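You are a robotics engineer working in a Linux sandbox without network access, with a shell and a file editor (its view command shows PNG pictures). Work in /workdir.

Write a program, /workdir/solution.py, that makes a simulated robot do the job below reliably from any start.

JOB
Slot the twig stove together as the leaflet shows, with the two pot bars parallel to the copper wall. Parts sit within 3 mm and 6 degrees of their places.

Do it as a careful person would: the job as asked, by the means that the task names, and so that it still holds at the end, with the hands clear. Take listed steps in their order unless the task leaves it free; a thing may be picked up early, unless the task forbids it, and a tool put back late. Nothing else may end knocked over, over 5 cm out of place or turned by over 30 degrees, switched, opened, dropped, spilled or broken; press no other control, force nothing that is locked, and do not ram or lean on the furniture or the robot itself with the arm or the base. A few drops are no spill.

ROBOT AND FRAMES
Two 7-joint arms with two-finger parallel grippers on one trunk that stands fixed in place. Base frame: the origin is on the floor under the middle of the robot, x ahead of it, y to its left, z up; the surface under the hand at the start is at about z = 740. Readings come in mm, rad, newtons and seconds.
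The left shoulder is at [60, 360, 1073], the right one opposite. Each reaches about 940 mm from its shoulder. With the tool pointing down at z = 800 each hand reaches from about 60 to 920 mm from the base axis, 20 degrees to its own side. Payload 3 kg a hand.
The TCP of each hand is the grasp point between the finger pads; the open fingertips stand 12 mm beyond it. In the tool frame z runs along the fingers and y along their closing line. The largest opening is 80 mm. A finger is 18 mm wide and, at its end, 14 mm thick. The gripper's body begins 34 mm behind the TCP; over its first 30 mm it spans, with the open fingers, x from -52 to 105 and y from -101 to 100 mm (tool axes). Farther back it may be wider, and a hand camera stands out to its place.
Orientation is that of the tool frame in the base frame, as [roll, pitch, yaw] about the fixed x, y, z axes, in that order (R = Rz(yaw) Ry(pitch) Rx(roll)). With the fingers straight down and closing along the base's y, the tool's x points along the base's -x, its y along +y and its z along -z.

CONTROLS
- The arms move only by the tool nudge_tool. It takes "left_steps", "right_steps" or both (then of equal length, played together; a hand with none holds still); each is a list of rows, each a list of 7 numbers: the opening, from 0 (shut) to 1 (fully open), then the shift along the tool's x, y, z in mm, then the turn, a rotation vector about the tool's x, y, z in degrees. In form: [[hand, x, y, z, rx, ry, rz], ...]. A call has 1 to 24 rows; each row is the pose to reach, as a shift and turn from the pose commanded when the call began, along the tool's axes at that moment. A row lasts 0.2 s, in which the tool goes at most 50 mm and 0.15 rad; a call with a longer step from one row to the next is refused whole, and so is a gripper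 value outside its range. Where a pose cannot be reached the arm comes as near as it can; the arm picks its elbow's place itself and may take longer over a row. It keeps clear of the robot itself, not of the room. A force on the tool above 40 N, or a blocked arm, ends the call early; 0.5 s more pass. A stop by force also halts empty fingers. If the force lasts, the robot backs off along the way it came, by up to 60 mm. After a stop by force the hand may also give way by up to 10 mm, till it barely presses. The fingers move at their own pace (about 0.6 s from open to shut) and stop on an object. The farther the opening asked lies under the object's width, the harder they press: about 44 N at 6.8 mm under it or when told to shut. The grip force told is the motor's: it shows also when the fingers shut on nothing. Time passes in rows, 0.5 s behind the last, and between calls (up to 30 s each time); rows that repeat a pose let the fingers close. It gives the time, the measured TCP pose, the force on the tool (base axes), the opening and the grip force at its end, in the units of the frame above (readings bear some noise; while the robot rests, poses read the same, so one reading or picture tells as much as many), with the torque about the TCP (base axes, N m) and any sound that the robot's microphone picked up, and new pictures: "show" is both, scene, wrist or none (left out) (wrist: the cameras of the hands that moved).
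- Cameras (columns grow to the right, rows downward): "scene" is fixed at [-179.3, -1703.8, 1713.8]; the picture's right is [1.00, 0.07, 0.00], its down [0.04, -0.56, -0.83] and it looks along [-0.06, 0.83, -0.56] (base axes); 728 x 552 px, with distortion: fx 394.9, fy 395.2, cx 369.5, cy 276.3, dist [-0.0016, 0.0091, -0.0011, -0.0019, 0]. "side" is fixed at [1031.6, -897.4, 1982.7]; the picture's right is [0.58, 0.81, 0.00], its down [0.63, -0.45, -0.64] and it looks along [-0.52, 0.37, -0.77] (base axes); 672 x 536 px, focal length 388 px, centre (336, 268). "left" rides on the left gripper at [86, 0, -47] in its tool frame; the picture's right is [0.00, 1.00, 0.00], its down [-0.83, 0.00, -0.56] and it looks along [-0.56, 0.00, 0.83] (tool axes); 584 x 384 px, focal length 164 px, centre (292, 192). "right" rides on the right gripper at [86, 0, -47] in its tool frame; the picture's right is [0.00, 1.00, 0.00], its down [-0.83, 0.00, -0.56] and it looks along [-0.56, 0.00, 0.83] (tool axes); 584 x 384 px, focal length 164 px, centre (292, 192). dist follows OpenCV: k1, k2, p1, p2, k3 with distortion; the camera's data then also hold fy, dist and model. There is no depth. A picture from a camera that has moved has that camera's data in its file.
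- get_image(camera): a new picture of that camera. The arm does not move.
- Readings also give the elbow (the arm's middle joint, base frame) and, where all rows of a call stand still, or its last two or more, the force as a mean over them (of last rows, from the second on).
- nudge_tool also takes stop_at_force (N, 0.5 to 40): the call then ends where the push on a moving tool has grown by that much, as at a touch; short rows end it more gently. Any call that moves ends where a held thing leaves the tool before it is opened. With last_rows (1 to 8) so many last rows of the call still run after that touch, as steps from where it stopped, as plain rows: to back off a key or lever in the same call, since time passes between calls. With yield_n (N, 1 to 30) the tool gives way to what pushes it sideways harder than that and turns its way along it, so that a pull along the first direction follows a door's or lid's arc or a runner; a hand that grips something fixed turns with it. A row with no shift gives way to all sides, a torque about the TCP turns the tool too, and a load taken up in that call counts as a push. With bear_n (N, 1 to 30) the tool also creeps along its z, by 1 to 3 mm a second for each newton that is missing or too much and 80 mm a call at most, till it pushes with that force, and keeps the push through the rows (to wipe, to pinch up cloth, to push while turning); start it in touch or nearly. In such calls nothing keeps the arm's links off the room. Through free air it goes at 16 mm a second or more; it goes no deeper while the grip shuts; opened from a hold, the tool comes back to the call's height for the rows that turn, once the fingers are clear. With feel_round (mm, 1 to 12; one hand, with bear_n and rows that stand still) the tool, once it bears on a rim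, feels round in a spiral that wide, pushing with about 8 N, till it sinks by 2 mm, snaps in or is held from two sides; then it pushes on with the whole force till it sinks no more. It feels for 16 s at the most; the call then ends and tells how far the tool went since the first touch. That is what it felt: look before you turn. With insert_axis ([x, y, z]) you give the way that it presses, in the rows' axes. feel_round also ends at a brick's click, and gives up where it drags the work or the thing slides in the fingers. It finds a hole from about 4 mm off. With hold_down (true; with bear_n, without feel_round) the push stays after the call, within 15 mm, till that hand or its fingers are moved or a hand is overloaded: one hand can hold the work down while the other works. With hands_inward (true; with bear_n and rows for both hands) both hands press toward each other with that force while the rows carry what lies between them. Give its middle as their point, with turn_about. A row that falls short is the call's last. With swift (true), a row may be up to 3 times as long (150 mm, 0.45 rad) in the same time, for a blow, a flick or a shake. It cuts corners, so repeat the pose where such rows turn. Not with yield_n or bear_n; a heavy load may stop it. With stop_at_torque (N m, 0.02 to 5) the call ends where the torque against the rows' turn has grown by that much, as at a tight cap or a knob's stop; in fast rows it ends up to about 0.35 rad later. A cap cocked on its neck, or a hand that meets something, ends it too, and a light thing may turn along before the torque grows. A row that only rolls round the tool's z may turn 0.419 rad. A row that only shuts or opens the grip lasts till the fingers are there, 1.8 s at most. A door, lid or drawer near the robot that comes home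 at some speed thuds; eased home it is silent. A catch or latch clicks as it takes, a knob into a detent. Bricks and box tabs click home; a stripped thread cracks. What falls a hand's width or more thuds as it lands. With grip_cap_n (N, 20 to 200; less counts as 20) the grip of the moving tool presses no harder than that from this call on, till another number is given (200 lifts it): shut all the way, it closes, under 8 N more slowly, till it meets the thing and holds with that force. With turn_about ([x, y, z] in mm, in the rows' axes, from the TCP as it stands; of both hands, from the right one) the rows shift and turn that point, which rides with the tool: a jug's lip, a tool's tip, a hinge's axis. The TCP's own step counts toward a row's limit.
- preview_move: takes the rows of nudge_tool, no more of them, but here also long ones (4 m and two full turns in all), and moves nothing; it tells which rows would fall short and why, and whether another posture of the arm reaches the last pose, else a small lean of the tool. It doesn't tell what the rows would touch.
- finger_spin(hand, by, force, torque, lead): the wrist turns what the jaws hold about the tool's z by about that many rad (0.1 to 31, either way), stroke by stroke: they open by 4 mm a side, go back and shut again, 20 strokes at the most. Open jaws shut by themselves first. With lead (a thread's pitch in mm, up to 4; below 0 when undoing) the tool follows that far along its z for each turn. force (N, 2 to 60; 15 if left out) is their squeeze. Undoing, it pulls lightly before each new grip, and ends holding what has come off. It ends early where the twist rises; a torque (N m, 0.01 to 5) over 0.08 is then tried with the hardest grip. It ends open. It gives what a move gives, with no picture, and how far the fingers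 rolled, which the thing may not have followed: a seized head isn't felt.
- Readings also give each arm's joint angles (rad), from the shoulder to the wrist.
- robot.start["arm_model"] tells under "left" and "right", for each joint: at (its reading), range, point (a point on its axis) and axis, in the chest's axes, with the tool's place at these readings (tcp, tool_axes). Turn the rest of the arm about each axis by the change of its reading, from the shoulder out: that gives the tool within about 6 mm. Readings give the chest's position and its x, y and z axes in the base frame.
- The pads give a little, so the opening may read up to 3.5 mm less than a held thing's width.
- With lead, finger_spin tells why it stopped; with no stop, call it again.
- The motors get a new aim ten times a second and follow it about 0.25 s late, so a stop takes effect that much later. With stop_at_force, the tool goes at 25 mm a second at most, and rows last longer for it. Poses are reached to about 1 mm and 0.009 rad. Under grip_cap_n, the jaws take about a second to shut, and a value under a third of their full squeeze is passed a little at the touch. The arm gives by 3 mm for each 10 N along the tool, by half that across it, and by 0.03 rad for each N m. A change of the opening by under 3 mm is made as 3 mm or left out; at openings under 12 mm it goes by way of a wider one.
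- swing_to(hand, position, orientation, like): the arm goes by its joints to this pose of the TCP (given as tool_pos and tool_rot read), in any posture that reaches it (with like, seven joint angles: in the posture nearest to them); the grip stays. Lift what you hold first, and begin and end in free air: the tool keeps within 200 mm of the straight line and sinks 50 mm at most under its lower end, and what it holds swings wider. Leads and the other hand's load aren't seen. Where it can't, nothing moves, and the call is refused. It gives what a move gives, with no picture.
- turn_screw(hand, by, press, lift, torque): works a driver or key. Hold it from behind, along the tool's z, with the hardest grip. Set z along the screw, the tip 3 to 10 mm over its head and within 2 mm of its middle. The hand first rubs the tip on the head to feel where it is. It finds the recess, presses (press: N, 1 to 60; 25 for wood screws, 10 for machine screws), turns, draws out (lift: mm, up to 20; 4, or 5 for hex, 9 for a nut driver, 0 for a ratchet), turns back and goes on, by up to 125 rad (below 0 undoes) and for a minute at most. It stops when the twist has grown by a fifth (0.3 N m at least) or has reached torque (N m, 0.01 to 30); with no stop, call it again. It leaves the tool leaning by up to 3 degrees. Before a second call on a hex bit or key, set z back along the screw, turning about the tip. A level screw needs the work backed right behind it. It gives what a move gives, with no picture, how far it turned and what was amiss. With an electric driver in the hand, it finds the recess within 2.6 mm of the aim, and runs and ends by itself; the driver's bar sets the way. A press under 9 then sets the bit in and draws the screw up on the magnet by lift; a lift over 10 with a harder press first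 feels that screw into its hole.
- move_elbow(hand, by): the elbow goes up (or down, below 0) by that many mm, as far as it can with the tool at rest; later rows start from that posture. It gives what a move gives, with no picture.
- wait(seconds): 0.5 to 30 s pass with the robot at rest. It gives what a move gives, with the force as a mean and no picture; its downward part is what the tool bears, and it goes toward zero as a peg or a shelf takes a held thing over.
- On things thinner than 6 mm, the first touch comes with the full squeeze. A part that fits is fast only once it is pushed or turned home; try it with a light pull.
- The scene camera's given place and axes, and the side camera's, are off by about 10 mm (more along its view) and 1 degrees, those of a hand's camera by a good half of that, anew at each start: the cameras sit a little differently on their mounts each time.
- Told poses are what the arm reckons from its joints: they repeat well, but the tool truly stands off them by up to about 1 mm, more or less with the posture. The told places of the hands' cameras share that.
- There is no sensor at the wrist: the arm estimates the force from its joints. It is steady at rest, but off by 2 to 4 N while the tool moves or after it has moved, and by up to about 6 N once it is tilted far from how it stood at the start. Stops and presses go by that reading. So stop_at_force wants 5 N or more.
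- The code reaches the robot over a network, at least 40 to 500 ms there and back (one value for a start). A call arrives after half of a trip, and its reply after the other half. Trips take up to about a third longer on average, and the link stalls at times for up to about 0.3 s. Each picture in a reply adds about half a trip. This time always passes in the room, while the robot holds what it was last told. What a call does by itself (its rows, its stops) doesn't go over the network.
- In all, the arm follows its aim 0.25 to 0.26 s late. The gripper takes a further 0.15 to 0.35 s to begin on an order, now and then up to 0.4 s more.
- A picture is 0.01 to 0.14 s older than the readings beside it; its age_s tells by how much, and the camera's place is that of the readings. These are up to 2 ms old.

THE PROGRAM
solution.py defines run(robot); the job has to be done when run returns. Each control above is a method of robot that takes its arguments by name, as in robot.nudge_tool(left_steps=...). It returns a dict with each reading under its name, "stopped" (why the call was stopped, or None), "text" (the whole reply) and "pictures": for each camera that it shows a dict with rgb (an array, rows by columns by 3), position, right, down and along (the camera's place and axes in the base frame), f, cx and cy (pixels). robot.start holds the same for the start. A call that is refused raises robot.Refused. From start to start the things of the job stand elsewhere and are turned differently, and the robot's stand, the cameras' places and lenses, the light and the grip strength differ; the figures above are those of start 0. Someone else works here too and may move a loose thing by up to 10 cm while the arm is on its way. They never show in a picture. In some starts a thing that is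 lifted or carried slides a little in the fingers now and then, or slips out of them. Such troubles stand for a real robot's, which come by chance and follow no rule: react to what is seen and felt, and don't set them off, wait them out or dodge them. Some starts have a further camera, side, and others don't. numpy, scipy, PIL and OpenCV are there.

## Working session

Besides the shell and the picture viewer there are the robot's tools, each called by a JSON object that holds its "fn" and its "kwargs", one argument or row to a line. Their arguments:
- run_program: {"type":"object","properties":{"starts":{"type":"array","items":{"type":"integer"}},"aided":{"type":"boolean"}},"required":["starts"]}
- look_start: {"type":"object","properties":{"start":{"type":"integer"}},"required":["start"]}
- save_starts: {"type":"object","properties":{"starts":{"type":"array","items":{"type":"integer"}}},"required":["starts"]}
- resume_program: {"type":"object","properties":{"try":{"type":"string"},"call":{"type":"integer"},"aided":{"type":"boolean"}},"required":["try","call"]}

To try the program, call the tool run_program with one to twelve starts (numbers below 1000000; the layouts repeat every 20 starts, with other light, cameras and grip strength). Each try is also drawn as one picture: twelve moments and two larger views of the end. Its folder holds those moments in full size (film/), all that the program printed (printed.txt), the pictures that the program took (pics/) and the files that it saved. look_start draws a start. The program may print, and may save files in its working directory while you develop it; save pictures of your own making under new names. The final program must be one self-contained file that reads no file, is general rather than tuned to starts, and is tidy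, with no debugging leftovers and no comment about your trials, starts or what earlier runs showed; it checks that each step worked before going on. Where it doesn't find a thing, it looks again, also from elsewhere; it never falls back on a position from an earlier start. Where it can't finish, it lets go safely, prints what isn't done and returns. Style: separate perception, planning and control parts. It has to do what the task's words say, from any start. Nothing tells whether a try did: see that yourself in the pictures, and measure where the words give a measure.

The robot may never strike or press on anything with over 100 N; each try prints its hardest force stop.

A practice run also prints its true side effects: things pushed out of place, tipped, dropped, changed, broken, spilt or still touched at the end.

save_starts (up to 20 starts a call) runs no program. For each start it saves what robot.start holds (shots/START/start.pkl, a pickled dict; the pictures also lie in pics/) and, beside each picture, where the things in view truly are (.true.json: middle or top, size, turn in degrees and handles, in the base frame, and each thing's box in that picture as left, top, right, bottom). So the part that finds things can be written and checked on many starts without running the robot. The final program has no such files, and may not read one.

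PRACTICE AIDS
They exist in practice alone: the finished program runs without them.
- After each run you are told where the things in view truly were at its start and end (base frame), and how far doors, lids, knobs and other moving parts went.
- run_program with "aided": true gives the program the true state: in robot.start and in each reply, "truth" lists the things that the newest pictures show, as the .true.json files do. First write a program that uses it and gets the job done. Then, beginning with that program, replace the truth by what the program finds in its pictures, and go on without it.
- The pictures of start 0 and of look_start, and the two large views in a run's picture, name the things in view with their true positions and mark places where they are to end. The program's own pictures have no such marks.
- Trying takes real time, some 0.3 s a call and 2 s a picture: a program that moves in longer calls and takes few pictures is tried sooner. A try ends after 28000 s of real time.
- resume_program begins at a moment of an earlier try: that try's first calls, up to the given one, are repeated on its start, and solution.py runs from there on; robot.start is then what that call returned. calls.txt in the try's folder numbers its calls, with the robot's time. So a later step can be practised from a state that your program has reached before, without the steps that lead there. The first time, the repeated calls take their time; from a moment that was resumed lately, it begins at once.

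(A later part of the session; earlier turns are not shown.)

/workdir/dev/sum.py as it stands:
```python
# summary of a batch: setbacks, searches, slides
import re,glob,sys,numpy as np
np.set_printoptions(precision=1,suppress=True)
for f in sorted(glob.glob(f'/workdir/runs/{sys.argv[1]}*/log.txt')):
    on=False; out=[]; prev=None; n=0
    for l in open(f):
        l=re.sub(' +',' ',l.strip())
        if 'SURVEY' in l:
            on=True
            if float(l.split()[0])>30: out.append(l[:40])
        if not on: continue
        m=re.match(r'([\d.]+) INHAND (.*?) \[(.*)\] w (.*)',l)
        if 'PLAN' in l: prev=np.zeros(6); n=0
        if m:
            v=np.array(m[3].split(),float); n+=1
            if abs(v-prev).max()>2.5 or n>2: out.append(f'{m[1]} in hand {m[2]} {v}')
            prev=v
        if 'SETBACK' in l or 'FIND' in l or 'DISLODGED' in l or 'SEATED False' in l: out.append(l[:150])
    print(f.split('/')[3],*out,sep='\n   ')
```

{"fn": "run_program", "kwargs": {
  "starts": [160,172,173,174,175,176,177,178,179,180,181,182],
  "aided": true
}}

```text
start 160: the program ran to its end; ended at 512 s after 269 calls; force stops 0; side effects: none; picture: runs/034_start160/film.png
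truly, at the start (base frame, mm): black fire basket middle [612.0, 51.0, 766.0], turned -31.0 degrees; grooved corner post middle [634.0, -55.0, 805.0], turned -90.0 degrees; grooved corner post middle [634.0, -115.0, 805.0], turned -90.0 degrees; grooved corner post middle [634.0, -175.0, 805.0], turned -90.0 degrees; grooved corner post middle [634.0, -235.0, 805.0], turned -90.0 degrees; vented stove wall middle [640.0, 360.0, 790.0], turned -90.0 degrees; vented stove wall middle [705.0, 360.0, 790.0], turned -90.0 degrees; vented stove wall middle [770.0, 360.0, 790.0], turned -90.0 degrees; copper feed wall middle [834.0, 360.0, 790.0], turned -90.0 degrees; black top frame middle [779.0, -95.0, 758.0], turned -90.0 degrees; pot bar middle [779.0, -205.0, 761.0], turned 0.0 degrees; pot bar middle [779.0, -260.0, 761.0], turned 0.0 degrees; twig stove board middle [729.0, 80.0, 751.0], turned -90.0 degrees; square ash pan middle [754.0, 80.0, 765.0], turned -90.0 degrees
truly, at the end (base frame, mm): black fire basket middle [754.0, 80.0, 778.0], turned -5.0 degrees; grooved corner post middle [808.0, 135.0, 817.0], turned 0.0 degrees; grooved corner post middle [700.0, 134.0, 817.0], turned -180.0 degrees; grooved corner post middle [700.0, 26.0, 817.0], turned -90.0 degrees; grooved corner post middle [808.0, 26.0, 817.0], turned -180.0 degrees; vented stove wall middle [754.0, 26.0, 822.0], turned 0.0 degrees; vented stove wall middle [808.0, 80.0, 822.0], turned -90.0 degrees; vented stove wall middle [753.0, 135.0, 822.0], turned 0.0 degrees; copper feed wall middle [700.0, 81.0, 822.0], turned -90.0 degrees; black top frame middle [754.0, 81.0, 873.0], turned -90.0 degrees; pot bar middle [776.0, 81.0, 879.0], turned 90.0 degrees; pot bar middle [732.0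, 80.0, 879.0], turned 90.0 degrees
The stove is assembled.

start 172: the program ran to its end; ended at 918 s after 411 calls; force stops 0; side effects: none; picture: runs/034_start172/film.png
truly, at the start (base frame, mm): black fire basket middle [610.0, 61.0, 766.0], turned -122.0 degrees; grooved corner post middle [634.0, -55.0, 805.0], turned -90.0 degrees; grooved corner post middle [634.0, -115.0, 805.0], turned -90.0 degrees; grooved corner post middle [634.0, -175.0, 805.0], turned -90.0 degrees; grooved corner post middle [634.0, -235.0, 805.0], turned -90.0 degrees; vented stove wall middle [640.0, 360.0, 790.0], turned -90.0 degrees; vented stove wall middle [705.0, 360.0, 790.0], turned -90.0 degrees; vented stove wall middle [770.0, 360.0, 790.0], turned -90.0 degrees; copper feed wall middle [834.0, 360.0, 790.0], turned -90.0 degrees; black top frame middle [779.0, -95.0, 758.0], turned -90.0 degrees; pot bar middle [779.0, -205.0, 761.0], turned 0.0 degrees; pot bar middle [779.0, -260.0, 761.0], turned 0.0 degrees; twig stove board middle [729.0, 80.0, 751.0], turned -90.0 degrees; square ash pan middle [754.0, 80.0, 765.0], turned -90.0 degrees
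truly, at the end (base frame, mm): black fire basket middle [754.0, 80.0, 778.0], turned -122.0 degrees; grooved corner post middle [808.0, 134.0, 817.0], turned 0.0 degrees; grooved corner post middle [700.0, 134.0, 817.0], turned -180.0 degrees; grooved corner post middle [700.0, 26.0, 817.0], turned -90.0 degrees; grooved corner post middle [808.0, 26.0, 817.0], turned -180.0 degrees; vented stove wall middle [808.0, 80.0, 822.0], turned -90.0 degrees; vented stove wall middle [754.0, 135.0, 822.0], turned 0.0 degrees; vented stove wall middle [754.0, 26.0, 822.0], turned 0.0 degrees; copper feed wall middle [700.0, 80.0, 822.0], turned -90.0 degrees; black top frame middle [753.0, 81.0, 872.0], turned -90.0 degrees; pot bar middle [775.0, 81.0, 878.0], turned 90.0 degrees; pot bar middle [731.0, 80.0, 878.0], turned 90.0 degrees
Setback: the fire basket is not seen where it was
Setback: stopped in row 8 (left hand): the held thing left the tool; the commanded pose is now the measured one
Setback: stopped in row 5 (left hand): the held thing left the tool; the commanded pose is now the measured one
Setback: the vented wall is not seen where it was
Setback: no hand could take the vented wall as it lay
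Setback: no hand could take the vented wall as it lay
Setback: no hand could take the vented wall as it lay
Setback: no hand could take the vented wall as it lay
Setback: no hand could take the vented wall as it lay
The stove is assembled.

start 173: the program ran to its end; ended at 481 s after 266 calls; force stops 0; side effects: none; picture: runs/034_start173/film.png
truly, at the start (base frame, mm): black fire basket middle [678.0, 123.0, 766.0], turned 124.0 degrees; grooved corner post middle [534.0, -155.0, 805.0], turned -90.0 degrees; grooved corner post middle [534.0, -215.0, 805.0], turned -90.0 degrees; grooved corner post middle [534.0, -275.0, 805.0], turned -90.0 degrees; grooved corner post middle [534.0, -335.0, 805.0], turned -90.0 degrees; vented stove wall middle [540.0, 260.0, 790.0], turned -90.0 degrees; vented stove wall middle [605.0, 260.0, 790.0], turned -90.0 degrees; vented stove wall middle [670.0, 260.0, 790.0], turned -90.0 degrees; copper feed wall middle [734.0, 260.0, 790.0], turned -90.0 degrees; black top frame middle [679.0, -195.0, 758.0], turned -90.0 degrees; pot bar middle [679.0, -305.0, 761.0], turned 0.0 degrees; pot bar middle [679.0, -360.0, 761.0], turned 0.0 degrees; square ash pan middle [654.0, -20.0, 765.0], turned -90.0 degrees; twig stove board middle [629.0, -20.0, 751.0], turned -90.0 degrees
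truly, at the end (base frame, mm): black fire basket middle [654.0, -20.0, 778.0], turned -136.0 degrees; grooved corner post middle [708.0, -74.0, 817.0], turned -90.0 degrees; grooved corner post middle [708.0, 34.0, 817.0], turned -90.0 degrees; grooved corner post middle [600.0, -74.0, 817.0], turned -90.0 degrees; grooved corner post middle [600.0, 34.0, 817.0], turned -90.0 degrees; vented stove wall middle [654.0, 34.0, 822.0], turned 0.0 degrees; vented stove wall middle [654.0, -74.0, 822.0], turned 0.0 degrees; vented stove wall middle [708.0, -20.0, 822.0], turned -90.0 degrees; copper feed wall middle [600.0, -19.0, 822.0], turned -90.0 degrees; black top frame middle [653.0, -20.0, 872.0], turned -90.0 degrees; pot bar middle [675.0, -20.0, 879.0], turned 90.0 degrees; pot bar middle [632.0, -20.0, 878.0], turned 90.0 degrees
The stove is assembled.

start 174: the program ran to its end; ended at 476 s after 274 calls; force stops 0; side effects: none; picture: runs/034_start174/film.png
truly, at the start (base frame, mm): black fire basket middle [600.0, 294.0, 766.0], turned -45.0 degrees; grooved corner post middle [534.0, -5.0, 805.0], turned -90.0 degrees; grooved corner post middle [534.0, -65.0, 805.0], turned -90.0 degrees; grooved corner post middle [534.0, -125.0, 805.0], turned -90.0 degrees; grooved corner post middle [534.0, -185.0, 805.0], turned -90.0 degrees; vented stove wall middle [540.0, 410.0, 790.0], turned -90.0 degrees; vented stove wall middle [605.0, 410.0, 790.0], turned -90.0 degrees; vented stove wall middle [670.0, 410.0, 790.0], turned -90.0 degrees; copper feed wall middle [734.0, 410.0, 790.0], turned -90.0 degrees; black top frame middle [679.0, -45.0, 758.0], turned -90.0 degrees; pot bar middle [679.0, -155.0, 761.0],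 turned 0.0 degrees; pot bar middle [679.0, -210.0, 761.0], turned 0.0 degrees; square ash pan middle [654.0, 130.0, 765.0], turned -90.0 degrees; twig stove board middle [629.0, 130.0, 751.0], turned -90.0 degrees; twig stove leaflet middle [925.0, 117.0, 873.0], turned -91.0 degrees
truly, at the end (base frame, mm): black fire basket middle [654.0, 130.0, 778.0], turned 24.0 degrees; grooved corner post middle [708.0, 76.0, 817.0], turned 90.0 degrees; grooved corner post middle [708.0, 184.0, 817.0], turned -90.0 degrees; grooved corner post middle [600.0, 76.0, 817.0], turned -90.0 degrees; grooved corner post middle [600.0, 184.0, 817.0], turned -90.0 degrees; vented stove wall middle [654.0, 184.0, 822.0], turned 0.0 degrees; vented stove wall middle [654.0, 76.0, 822.0], turned 0.0 degrees; vented stove wall middle [708.0, 129.0, 822.0], turned -90.0 degrees; copper feed wall middle [600.0, 129.0, 822.0], turned -90.0 degrees; black top frame middle [653.0, 130.0, 872.0], turned -90.0 degrees; pot bar middle [676.0, 131.0, 878.0], turned -90.0 degrees; pot bar middle [632.0, 131.0, 878.0], turned 90.0 degrees
The stove is assembled.

start 175: the program ran to its end; ended at 587 s after 281 calls; force stops 0; side effects: none; picture: runs/034_start175/film.png
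truly, at the start (base frame, mm): black fire basket middle [423.0, 120.0, 765.0], turned -18.0 degrees; grooved corner post middle [484.0, -5.0, 805.0], turned -90.0 degrees; grooved corner post middle [484.0, -65.0, 805.0], turned -90.0 degrees; grooved corner post middle [484.0, -125.0, 805.0], turned -90.0 degrees; grooved corner post middle [484.0, -185.0, 805.0], turned -90.0 degrees; vented stove wall middle [490.0, 410.0, 790.0], turned -90.0 degrees; vented stove wall middle [555.0, 410.0, 790.0], turned -90.0 degrees; vented stove wall middle [620.0, 410.0, 790.0], turned -90.0 degrees; copper feed wall middle [684.0, 410.0, 790.0], turned -90.0 degrees; black top frame middle [592.0, -60.0, 758.0], turned -79.0 degrees; pot bar middle [629.0, -155.0, 761.0], turned 0.0 degrees; pot bar middle [629.0, -210.0, 761.0], turned 0.0 degrees; square ash pan middle [604.0, 130.0, 765.0], turned -90.0 degrees; twig stove board middle [579.0, 130.0, 751.0], turned -90.0 degrees
truly, at the end (base frame, mm): black fire basket middle [604.0, 130.0, 778.0], turned 8.0 degrees; grooved corner post middle [658.0, 184.0, 817.0], turned -90.0 degrees; grooved corner post middle [658.0, 76.0, 817.0], turned -90.0 degrees; grooved corner post middle [550.0, 76.0, 817.0], turned -90.0 degrees; grooved corner post middle [550.0, 184.0, 817.0], turned -90.0 degrees; vented stove wall middle [603.0, 184.0, 822.0], turned 0.0 degrees; vented stove wall middle [603.0, 76.0, 822.0], turned 0.0 degrees; vented stove wall middle [658.0, 130.0, 822.0], turned -90.0 degrees; copper feed wall middle [550.0, 130.0, 822.0], turned -90.0 degrees; black top frame middle [603.0, 131.0, 873.0], turned -90.0 degrees; pot bar middle [625.0, 131.0, 879.0], turned 90.0 degrees; pot bar middle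 [581.0, 130.0, 879.0], turned 90.0 degrees; teal pack towel middle [615.0, -612.0, 761.0], its own corners [[711.0, -531.0, 741.0], [686.0, -605.0, 741.0], [575.0, -714.0, 758.0], [632.0, -541.0, 747.0]], 22% lying open
The stove is assembled.

start 176: the program ran to its end; ended at 572 s after 308 calls; force stops 0; side effects: none; picture: runs/034_start176/film.png
truly, at the start (base frame, mm): black fire basket middle [617.0, 136.0, 766.0], turned -86.0 degrees; grooved corner post middle [634.0, -105.0, 805.0], turned -90.0 degrees; grooved corner post middle [634.0, -165.0, 805.0], turned -90.0 degrees; grooved corner post middle [634.0, -225.0, 805.0], turned -90.0 degrees; grooved corner post middle [634.0, -285.0, 805.0], turned -90.0 degrees; vented stove wall middle [640.0, 310.0, 790.0], turned -90.0 degrees; vented stove wall middle [705.0, 310.0, 790.0], turned -90.0 degrees; vented stove wall middle [770.0, 310.0, 790.0], turned -90.0 degrees; copper feed wall middle [834.0, 310.0, 790.0], turned -90.0 degrees; black top frame middle [779.0, -145.0, 758.0], turned -90.0 degrees; pot bar middle [779.0, -255.0, 761.0], turned 0.0 degrees; pot bar middle [779.0, -310.0, 761.0], turned 0.0 degrees; square ash pan middle [754.0, 30.0, 765.0], turned -90.0 degrees; twig stove board middle [729.0, 30.0, 751.0], turned -90.0 degrees
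truly, at the end (base frame, mm): black fire basket middle [754.0, 30.0, 778.0], turned 33.0 degrees; grooved corner post middle [808.0, 84.0, 817.0], turned 0.0 degrees; grooved corner post middle [700.0, 85.0, 817.0], turned 180.0 degrees; grooved corner post middle [700.0, -24.0, 817.0], turned -90.0 degrees; grooved corner post middle [808.0, -24.0, 817.0], turned 180.0 degrees; vented stove wall middle [808.0, 30.0, 822.0], turned -90.0 degrees; vented stove wall middle [754.0, -24.0, 822.0], turned 0.0 degrees; vented stove wall middle [754.0, 84.0, 822.0], turned 0.0 degrees; copper feed wall middle [700.0, 31.0, 822.0], turned -90.0 degrees; black top frame middle [754.0, 31.0, 873.0], turned -90.0 degrees; pot bar middle [776.0, 30.0, 879.0], turned 90.0 degrees; pot bar middle [732.0, 31.0, 879.0], turned 90.0 degrees
The stove is assembled.

start 177: the program ran to its end; ended at 606 s after 287 calls; force stops 0; side effects: none; picture: runs/034_start177/film.png
truly, at the start (base frame, mm): black fire basket middle [574.0, 118.0, 765.0], turned -90.0 degrees; grooved corner post middle [634.0, -55.0, 805.0], turned -90.0 degrees; grooved corner post middle [634.0, -115.0, 805.0], turned -90.0 degrees; grooved corner post middle [634.0, -175.0, 805.0], turned -90.0 degrees; grooved corner post middle [634.0, -235.0, 805.0], turned -90.0 degrees; vented stove wall middle [640.0, 360.0, 790.0], turned -90.0 degrees; vented stove wall middle [705.0, 360.0, 790.0], turned -90.0 degrees; vented stove wall middle [770.0, 360.0, 790.0], turned -90.0 degrees; copper feed wall middle [834.0, 360.0, 790.0], turned -90.0 degrees; black top frame middle [770.0, -96.0, 758.0], turned -64.0 degrees; pot bar middle [779.0, -205.0, 761.0], turned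 0.0 degrees; pot bar middle [779.0, -260.0, 761.0], turned 0.0 degrees; square ash pan middle [754.0, 80.0, 765.0], turned -90.0 degrees; twig stove board middle [729.0, 80.0, 751.0], turned -90.0 degrees
truly, at the end (base frame, mm): black fire basket middle [754.0, 80.0, 778.0], turned 158.0 degrees; grooved corner post middle [808.0, 134.0, 817.0], turned 0.0 degrees; grooved corner post middle [700.0, 135.0, 817.0], turned 180.0 degrees; grooved corner post middle [700.0, 26.0, 817.0], turned -90.0 degrees; grooved corner post middle [808.0, 26.0, 817.0], turned -180.0 degrees; vented stove wall middle [808.0, 80.0, 822.0], turned -90.0 degrees; vented stove wall middle [754.0, 26.0, 822.0], turned 0.0 degrees; vented stove wall middle [754.0, 134.0, 822.0], turned 0.0 degrees; copper feed wall middle [700.0, 80.0, 822.0], turned -90.0 degrees; black top frame middle [753.0, 80.0, 873.0], turned -90.0 degrees; pot bar middle [775.0, 81.0, 879.0], turned 90.0 degrees; pot bar middle [731.0, 80.0, 879.0], turned 90.0 degrees
Setback: the pot bar is not seen where it was
The stove is assembled.

start 178: the program ran to its end; ended at 498 s after 274 calls; force stops 0; side effects: none; picture: runs/034_start178/film.png
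truly, at the start (base frame, mm): black fire basket middle [590.0, -118.0, 766.0], turned 85.0 degrees; grooved corner post middle [634.0, -205.0, 805.0], turned -90.0 degrees; grooved corner post middle [634.0, -265.0, 805.0], turned -90.0 degrees; grooved corner post middle [634.0, -325.0, 805.0], turned -90.0 degrees; grooved corner post middle [634.0, -385.0, 805.0], turned -90.0 degrees; vented stove wall middle [640.0, 210.0, 790.0], turned -90.0 degrees; vented stove wall middle [705.0, 210.0, 790.0], turned -90.0 degrees; vented stove wall middle [770.0, 210.0, 790.0], turned -90.0 degrees; copper feed wall middle [834.0, 210.0, 790.0], turned -90.0 degrees; black top frame middle [807.0, -259.0, 758.0], turned -88.0 degrees; pot bar middle [779.0, -355.0, 761.0], turned 0.0 degrees; pot bar middle [779.0, -410.0, 761.0], turned 0.0 degrees; twig stove board middle [729.0, -70.0, 751.0], turned -90.0 degrees; square ash pan middle [754.0, -70.0, 765.0], turned -90.0 degrees
truly, at the end (base frame, mm): black fire basket middle [753.0, -70.0, 778.0], turned 97.0 degrees; grooved corner post middle [700.0, -16.0, 817.0], turned -90.0 degrees; grooved corner post middle [700.0, -124.0, 817.0], turned -90.0 degrees; grooved corner post middle [808.0, -16.0, 817.0], turned -180.0 degrees; grooved corner post middle [808.0, -124.0, 817.0], turned -180.0 degrees; vented stove wall middle [809.0, -70.0, 822.0], turned -90.0 degrees; vented stove wall middle [754.0, -124.0, 822.0], turned 0.0 degrees; vented stove wall middle [754.0, -16.0, 822.0], turned 0.0 degrees; copper feed wall middle [700.0, -69.0, 822.0], turned -90.0 degrees; black top frame middle [753.0, -70.0, 872.0], turned -90.0 degrees; pot bar middle [776.0, -69.0, 878.0], turned 90.0 degrees;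 pot bar middle [731.0, -70.0, 878.0], turned 90.0 degrees
The stove is assembled.

start 179: the program ran to its end; ended at 530 s after 279 calls; force stops 0; side effects: none; picture: runs/034_start179/film.png
truly, at the start (base frame, mm): black fire basket middle [503.0, -26.0, 766.0], turned 39.0 degrees; grooved corner post middle [534.0, -205.0, 805.0], turned -90.0 degrees; grooved corner post middle [534.0, -265.0, 805.0], turned -90.0 degrees; grooved corner post middle [534.0, -325.0, 805.0], turned -90.0 degrees; grooved corner post middle [534.0, -385.0, 805.0], turned -90.0 degrees; vented stove wall middle [540.0, 210.0, 790.0], turned -90.0 degrees; vented stove wall middle [605.0, 210.0, 790.0], turned -90.0 degrees; vented stove wall middle [670.0, 210.0, 790.0], turned -90.0 degrees; copper feed wall middle [734.0, 210.0, 790.0], turned -90.0 degrees; black top frame middle [678.0, -236.0, 758.0], turned -105.0 degrees; pot bar middle [679.0, -355.0, 761.0], turned 0.0 degrees; pot bar middle [679.0, -410.0, 761.0], turned 0.0 degrees; square ash pan middle [654.0, -70.0, 765.0], turned -90.0 degrees; twig stove board middle [629.0, -70.0, 751.0], turned -90.0 degrees
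truly, at the end (base frame, mm): black fire basket middle [654.0, -70.0, 778.0], turned 30.0 degrees; grooved corner post middle [708.0, -124.0, 817.0], turned -90.0 degrees; grooved corner post middle [708.0, -16.0, 817.0], turned -90.0 degrees; grooved corner post middle [600.0, -124.0, 817.0], turned -90.0 degrees; grooved corner post middle [600.0, -16.0, 817.0], turned -90.0 degrees; vented stove wall middle [654.0, -16.0, 822.0], turned 0.0 degrees; vented stove wall middle [654.0, -124.0, 822.0], turned 0.0 degrees; vented stove wall middle [708.0, -70.0, 822.0], turned -90.0 degrees; copper feed wall middle [600.0, -69.0, 822.0], turned -90.0 degrees; black top frame middle [653.0, -70.0, 872.0], turned -90.0 degrees; pot bar middle [675.0, -69.0, 878.0], turned 90.0 degrees; pot bar middle [632.0, -69.0, 878.0], turned 90.0 degrees
Setback: the top frame is not seen where it was
The stove is assembled.

start 180: the program ran to its end; ended at 538 s after 273 calls; force stops 0; side effects: none; picture: runs/034_start180/film.png
truly, at the start (base frame, mm): black fire basket middle [612.0, 51.0, 766.0], turned -31.0 degrees; grooved corner post middle [634.0, -55.0, 805.0], turned -90.0 degrees; grooved corner post middle [634.0, -115.0, 805.0], turned -90.0 degrees; grooved corner post middle [634.0, -175.0, 805.0], turned -90.0 degrees; grooved corner post middle [634.0, -235.0, 805.0], turned -90.0 degrees; vented stove wall middle [640.0, 360.0, 790.0], turned -90.0 degrees; vented stove wall middle [705.0, 360.0, 790.0], turned -90.0 degrees; vented stove wall middle [770.0, 360.0, 790.0], turned -90.0 degrees; copper feed wall middle [834.0, 360.0, 790.0], turned -90.0 degrees; black top frame middle [779.0, -95.0, 758.0], turned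 -90.0 degrees; pot bar middle [779.0, -205.0, 761.0], turned 0.0 degrees; pot bar middle [779.0, -260.0, 761.0], turned 0.0 degrees; twig stove board middle [729.0, 80.0, 751.0], turned -90.0 degrees; square ash pan middle [754.0, 80.0, 765.0], turned -90.0 degrees
truly, at the end (base frame, mm): black fire basket middle [755.0, 80.0, 778.0], turned 0.0 degrees; grooved corner post middle [808.0, 135.0, 817.0], turned 0.0 degrees; grooved corner post middle [700.0, 26.0, 817.0], turned -90.0 degrees; grooved corner post middle [700.0, 135.0, 817.0], turned 180.0 degrees; grooved corner post middle [808.0, 26.0, 817.0], turned 180.0 degrees; vented stove wall middle [808.0, 80.0, 822.0], turned -90.0 degrees; vented stove wall middle [754.0, 26.0, 822.0], turned 0.0 degrees; vented stove wall middle [753.0, 135.0, 822.0], turned 0.0 degrees; copper feed wall middle [700.0, 81.0, 822.0], turned -90.0 degrees; black top frame middle [753.0, 80.0, 873.0], turned -90.0 degrees; pot bar middle [775.0, 80.0, 879.0], turned 90.0 degrees; pot bar middle [732.0, 80.0, 879.0], turned 90.0 degrees
The stove is assembled.

start 181: the program ran to its end; ended at 550 s after 292 calls; force stops 0; side effects: none; picture: runs/034_start181/film.png
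truly, at the start (base frame, mm): black fire basket middle [834.0, 222.0, 766.0], turned -121.0 degrees; grooved corner post middle [684.0, -55.0, 805.0], turned -90.0 degrees; grooved corner post middle [684.0, -115.0, 805.0], turned -90.0 degrees; grooved corner post middle [684.0, -175.0, 805.0], turned -90.0 degrees; grooved corner post middle [684.0, -235.0, 805.0], turned -90.0 degrees; vented stove wall middle [690.0, 360.0, 790.0], turned -90.0 degrees; vented stove wall middle [755.0, 360.0, 790.0], turned -90.0 degrees; vented stove wall middle [820.0, 360.0, 790.0], turned -90.0 degrees; copper feed wall middle [884.0, 360.0, 790.0], turned -90.0 degrees; black top frame middle [849.0, -103.0, 758.0], turned -172.0 degrees; pot bar middle [829.0, -205.0, 761.0], turned 0.0 degrees; pot bar middle [829.0, -260.0, 761.0], turned 0.0 degrees
truly, at the end (base frame, mm): black fire basket middle [758.0, 77.0, 778.0], turned -137.0 degrees; grooved corner post middle [811.0, 132.0, 817.0], turned -89.0 degrees; grooved corner post middle [703.0, 131.0, 817.0], turned -179.0 degrees; grooved corner post middle [705.0, 23.0, 817.0], turned -89.0 degrees; grooved corner post middle [813.0, 24.0, 817.0], turned -179.0 degrees; vented stove wall middle [812.0, 79.0, 822.0], turned -89.0 degrees; vented stove wall middle [759.0, 24.0, 822.0], turned 1.0 degrees; vented stove wall middle [756.0, 132.0, 822.0], turned 1.0 degrees; copper feed wall middle [704.0, 77.0, 822.0], turned -89.0 degrees; black top frame middle [757.0, 78.0, 873.0], turned 91.0 degrees; pot bar middle [779.0, 79.0, 879.0], turned 92.0 degrees; pot bar middle [736.0, 78.0, 879.0], turned 91.0 degrees
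The stove is assembled.

start 182: the program ran to its end; ended at 460 s after 268 calls; force stops 0; side effects: none; picture: runs/034_start182/film.png
truly, at the start (base frame, mm): black fire basket middle [755.0, 63.0, 766.0], turned -171.0 degrees; grooved corner post middle [634.0, -205.0, 805.0], turned -90.0 degrees; grooved corner post middle [634.0, -265.0, 805.0], turned -90.0 degrees; grooved corner post middle [634.0, -325.0, 805.0], turned -90.0 degrees; grooved corner post middle [634.0, -385.0, 805.0], turned -90.0 degrees; vented stove wall middle [640.0, 210.0, 790.0], turned -90.0 degrees; vented stove wall middle [705.0, 210.0, 790.0], turned -90.0 degrees; vented stove wall middle [770.0, 210.0, 790.0], turned -90.0 degrees; copper feed wall middle [834.0, 210.0, 790.0], turned -90.0 degrees; black top frame middle [779.0, -245.0, 758.0], turned -90.0 degrees; pot bar middle [779.0, -355.0, 761.0], turned 0.0 degrees; pot bar middle [779.0, -410.0, 761.0], turned 0.0 degrees; square ash pan middle [754.0, -70.0, 765.0], turned -90.0 degrees; twig stove board middle [729.0, -70.0, 751.0], turned -90.0 degrees
truly, at the end (base frame, mm): black fire basket middle [755.0, -70.0, 778.0], turned 121.0 degrees; grooved corner post middle [700.0, -124.0, 817.0], turned -90.0 degrees; grooved corner post middle [700.0, -16.0, 817.0], turned -90.0 degrees; grooved corner post middle [808.0, -16.0, 817.0], turned -180.0 degrees; grooved corner post middle [808.0, -124.0, 817.0], turned -180.0 degrees; vented stove wall middle [808.0, -71.0, 822.0], turned -90.0 degrees; vented stove wall middle [754.0, -124.0, 822.0], turned 0.0 degrees; vented stove wall middle [754.0, -17.0, 822.0], turned 0.0 degrees; copper feed wall middle [700.0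, -69.0, 822.0], turned -90.0 degrees; black top frame middle [753.0, -70.0, 872.0], turned -90.0 degrees; pot bar middle [775.0, -70.0, 878.0], turned 90.0 degrees; pot bar middle [731.0, -71.0, 878.0], turned 90.0 degrees
The stove is assembled.
```

```bash
cd /workdir && python dev/sum.py 034 | cut -c1-160; python dev/tr2.py 034_start176 | sed 's/SEATED Fals; //g; s/SEATED True/OK/g' | cut -c1-400
```

```text
034_start160
   355.4 in hand copper wall [ 0.5  0.1 13.8 -0.1  0.1  0.1]
034_start172
   48.3 SETBACK in pick_up the fire basket is not seen where it was
   71.8 FIND fire basket True [629.37 84.66 748.52 -0.35 -0.18 -0.31]
   71.8 SEATED False fire basket [-125.01 4.49 -12.5 -0.35 -0.18 -0.28]
   94.2 SETBACK in send stopped in row 8 (left hand): the held thing left the tool; the commanded pose is now the measured one
   121.2 FIND fire basket True [629.87 88.91 748.8 0.11 -0.13 -4.43]
   121.2 SEATED False fire basket [-124.56 8.65 -12.22 0.11 -0.13 -4.42]
   372.9 SETBACK in send stopped in row 5 (left hand): the held thing left the tool; the commanded pose is now the measured one
   398.0 FIND vented wall True [702.25 362.48 761.44 -43.7 44. -81.8 ]
   398.0 SEATED False vented wall [-51.7 336.33 -19.59 -43.68 44.04 -81.87]
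   415.0 SETBACK in pick_up the vented wall is not seen where it was
   436.5 FIND vented wall True [ 773.12 360.22 830.77 -125.36 -125.36 3.84]
   436.5 SEATED False vented wall [ 14.45 335.13 -31.09 2.97 2.75 89.82]
   500.7 SETBACK in advance no hand could take the vented wall as it lay
   523.1 FIND vented wall True [782.56 362.49 754.93 63.16 -63.41 -72.85]
   523.1 SEATED False vented wall [ 28.52 228.77 -26.09 63.19 -63.37 -72.8 ]
   523.1 SETBACK in advance no hand could take the vented wall as it lay
   547.4 FIND vented wall True [702.38 362.54 763.41 -68.43 68.31 -69.98]
   547.4 SEATED False vented wall [-50.68 229.28 -17.62 68.38 68.23 69.6 ]
   569.1 SETBACK in advance no hand could take the vented wall as it lay
   585.5 FIND vented wall True [681.94 362.23 764.14 68.56 68.95 69.82]
   585.5 SEATED False vented wall [-71.94 228.65 -16.89 -68.88 68.51 -69.46]
   611.8 SETBACK in advance no hand could take the vented wall as it lay
   628.3 FIND vented wall True [655.94 362.12 751.04 54.32 56.6 78. ]
   628.3 SEATED False vented wall [-98.03 228.28 -29.98 -56.37 54.05 -76.18]
   654.3 SETBACK in advance no hand could take the vented wall as it lay
   670.8 FIND vented wall True [676.68 362.16 775.4 81.88 83.52 61.29]
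   670.8 SEATED False vented wall [ -0.58 230.53 -30.73 56.86 -54.45 -75.93]
034_start173
034_start174
   90.0 in hand corner post [-2.4  0.2 13.  -0.2  0.1  0.1]
   372.0 in hand top frame [-0.6  0.2  6.9  1.2  0.1  0.1]
   408.2 in hand pot bar [ 0.9  0.1  3.3 -0.1  0.5  0.1]
034_start175
   323.3 in hand vented wall [-1.1 -0.  -0.6  0.2  0.1  0.1]
034_start176
   79.4 SURVEY [728.78 29.36 748.96 -0.01 -
034_start177
   69.5 in hand fire basket [ 0.4 -0.1 -0.5 -0.5  0.4 -0.2]
   512.1 SETBACK in pick_up the pot bar is not seen where it was
   533.7 FIND pot bar True [ 779.1 -259.28 749.25 0.84 -0.03 0.11]
   533.7 SEATED False pot bar [ 338.02 46.64 -117.31 0.69 0.64 89.97]
034_start178
   228.2 in hand vented wall [ 9.6  0.  14.6 -0.  -0.8 -0. ]
   416.6 in hand pot bar [-0.3  0.   3.9  0.3 -0.  -0.1]
   450.4 in hand pot bar [ 0.5 -0.2 -2.7 -0.4 -0.7  0.1]
034_start179
   370.3 SETBACK in pick_up the top frame is not seen where it was
   391.7 FIND top frame True [ 633.77 -239.07 749.13 -0.24 0.21 -105.83]
   391.7 SEATED False top frame [ 169.41 -20.16 -114.38 -0.28 -0.02 -15.76]
034_start180
   262.2 in hand vented wall [ 4.4  0.1 17.9 -0.2 -0.1 -0.1]
034_start181
   252.2 in hand vented wall [ 1.7 -0.2 10.3  0.3 -1.1  0.3]
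   289.4 in hand vented wall [ 3.1 -0.3 13.9 -0.1  0.1  0.6]
   425.6 in hand top frame [-3.7  0.3  7.3  2.   0.1  1.2]
034_start182
== 034_start176
```

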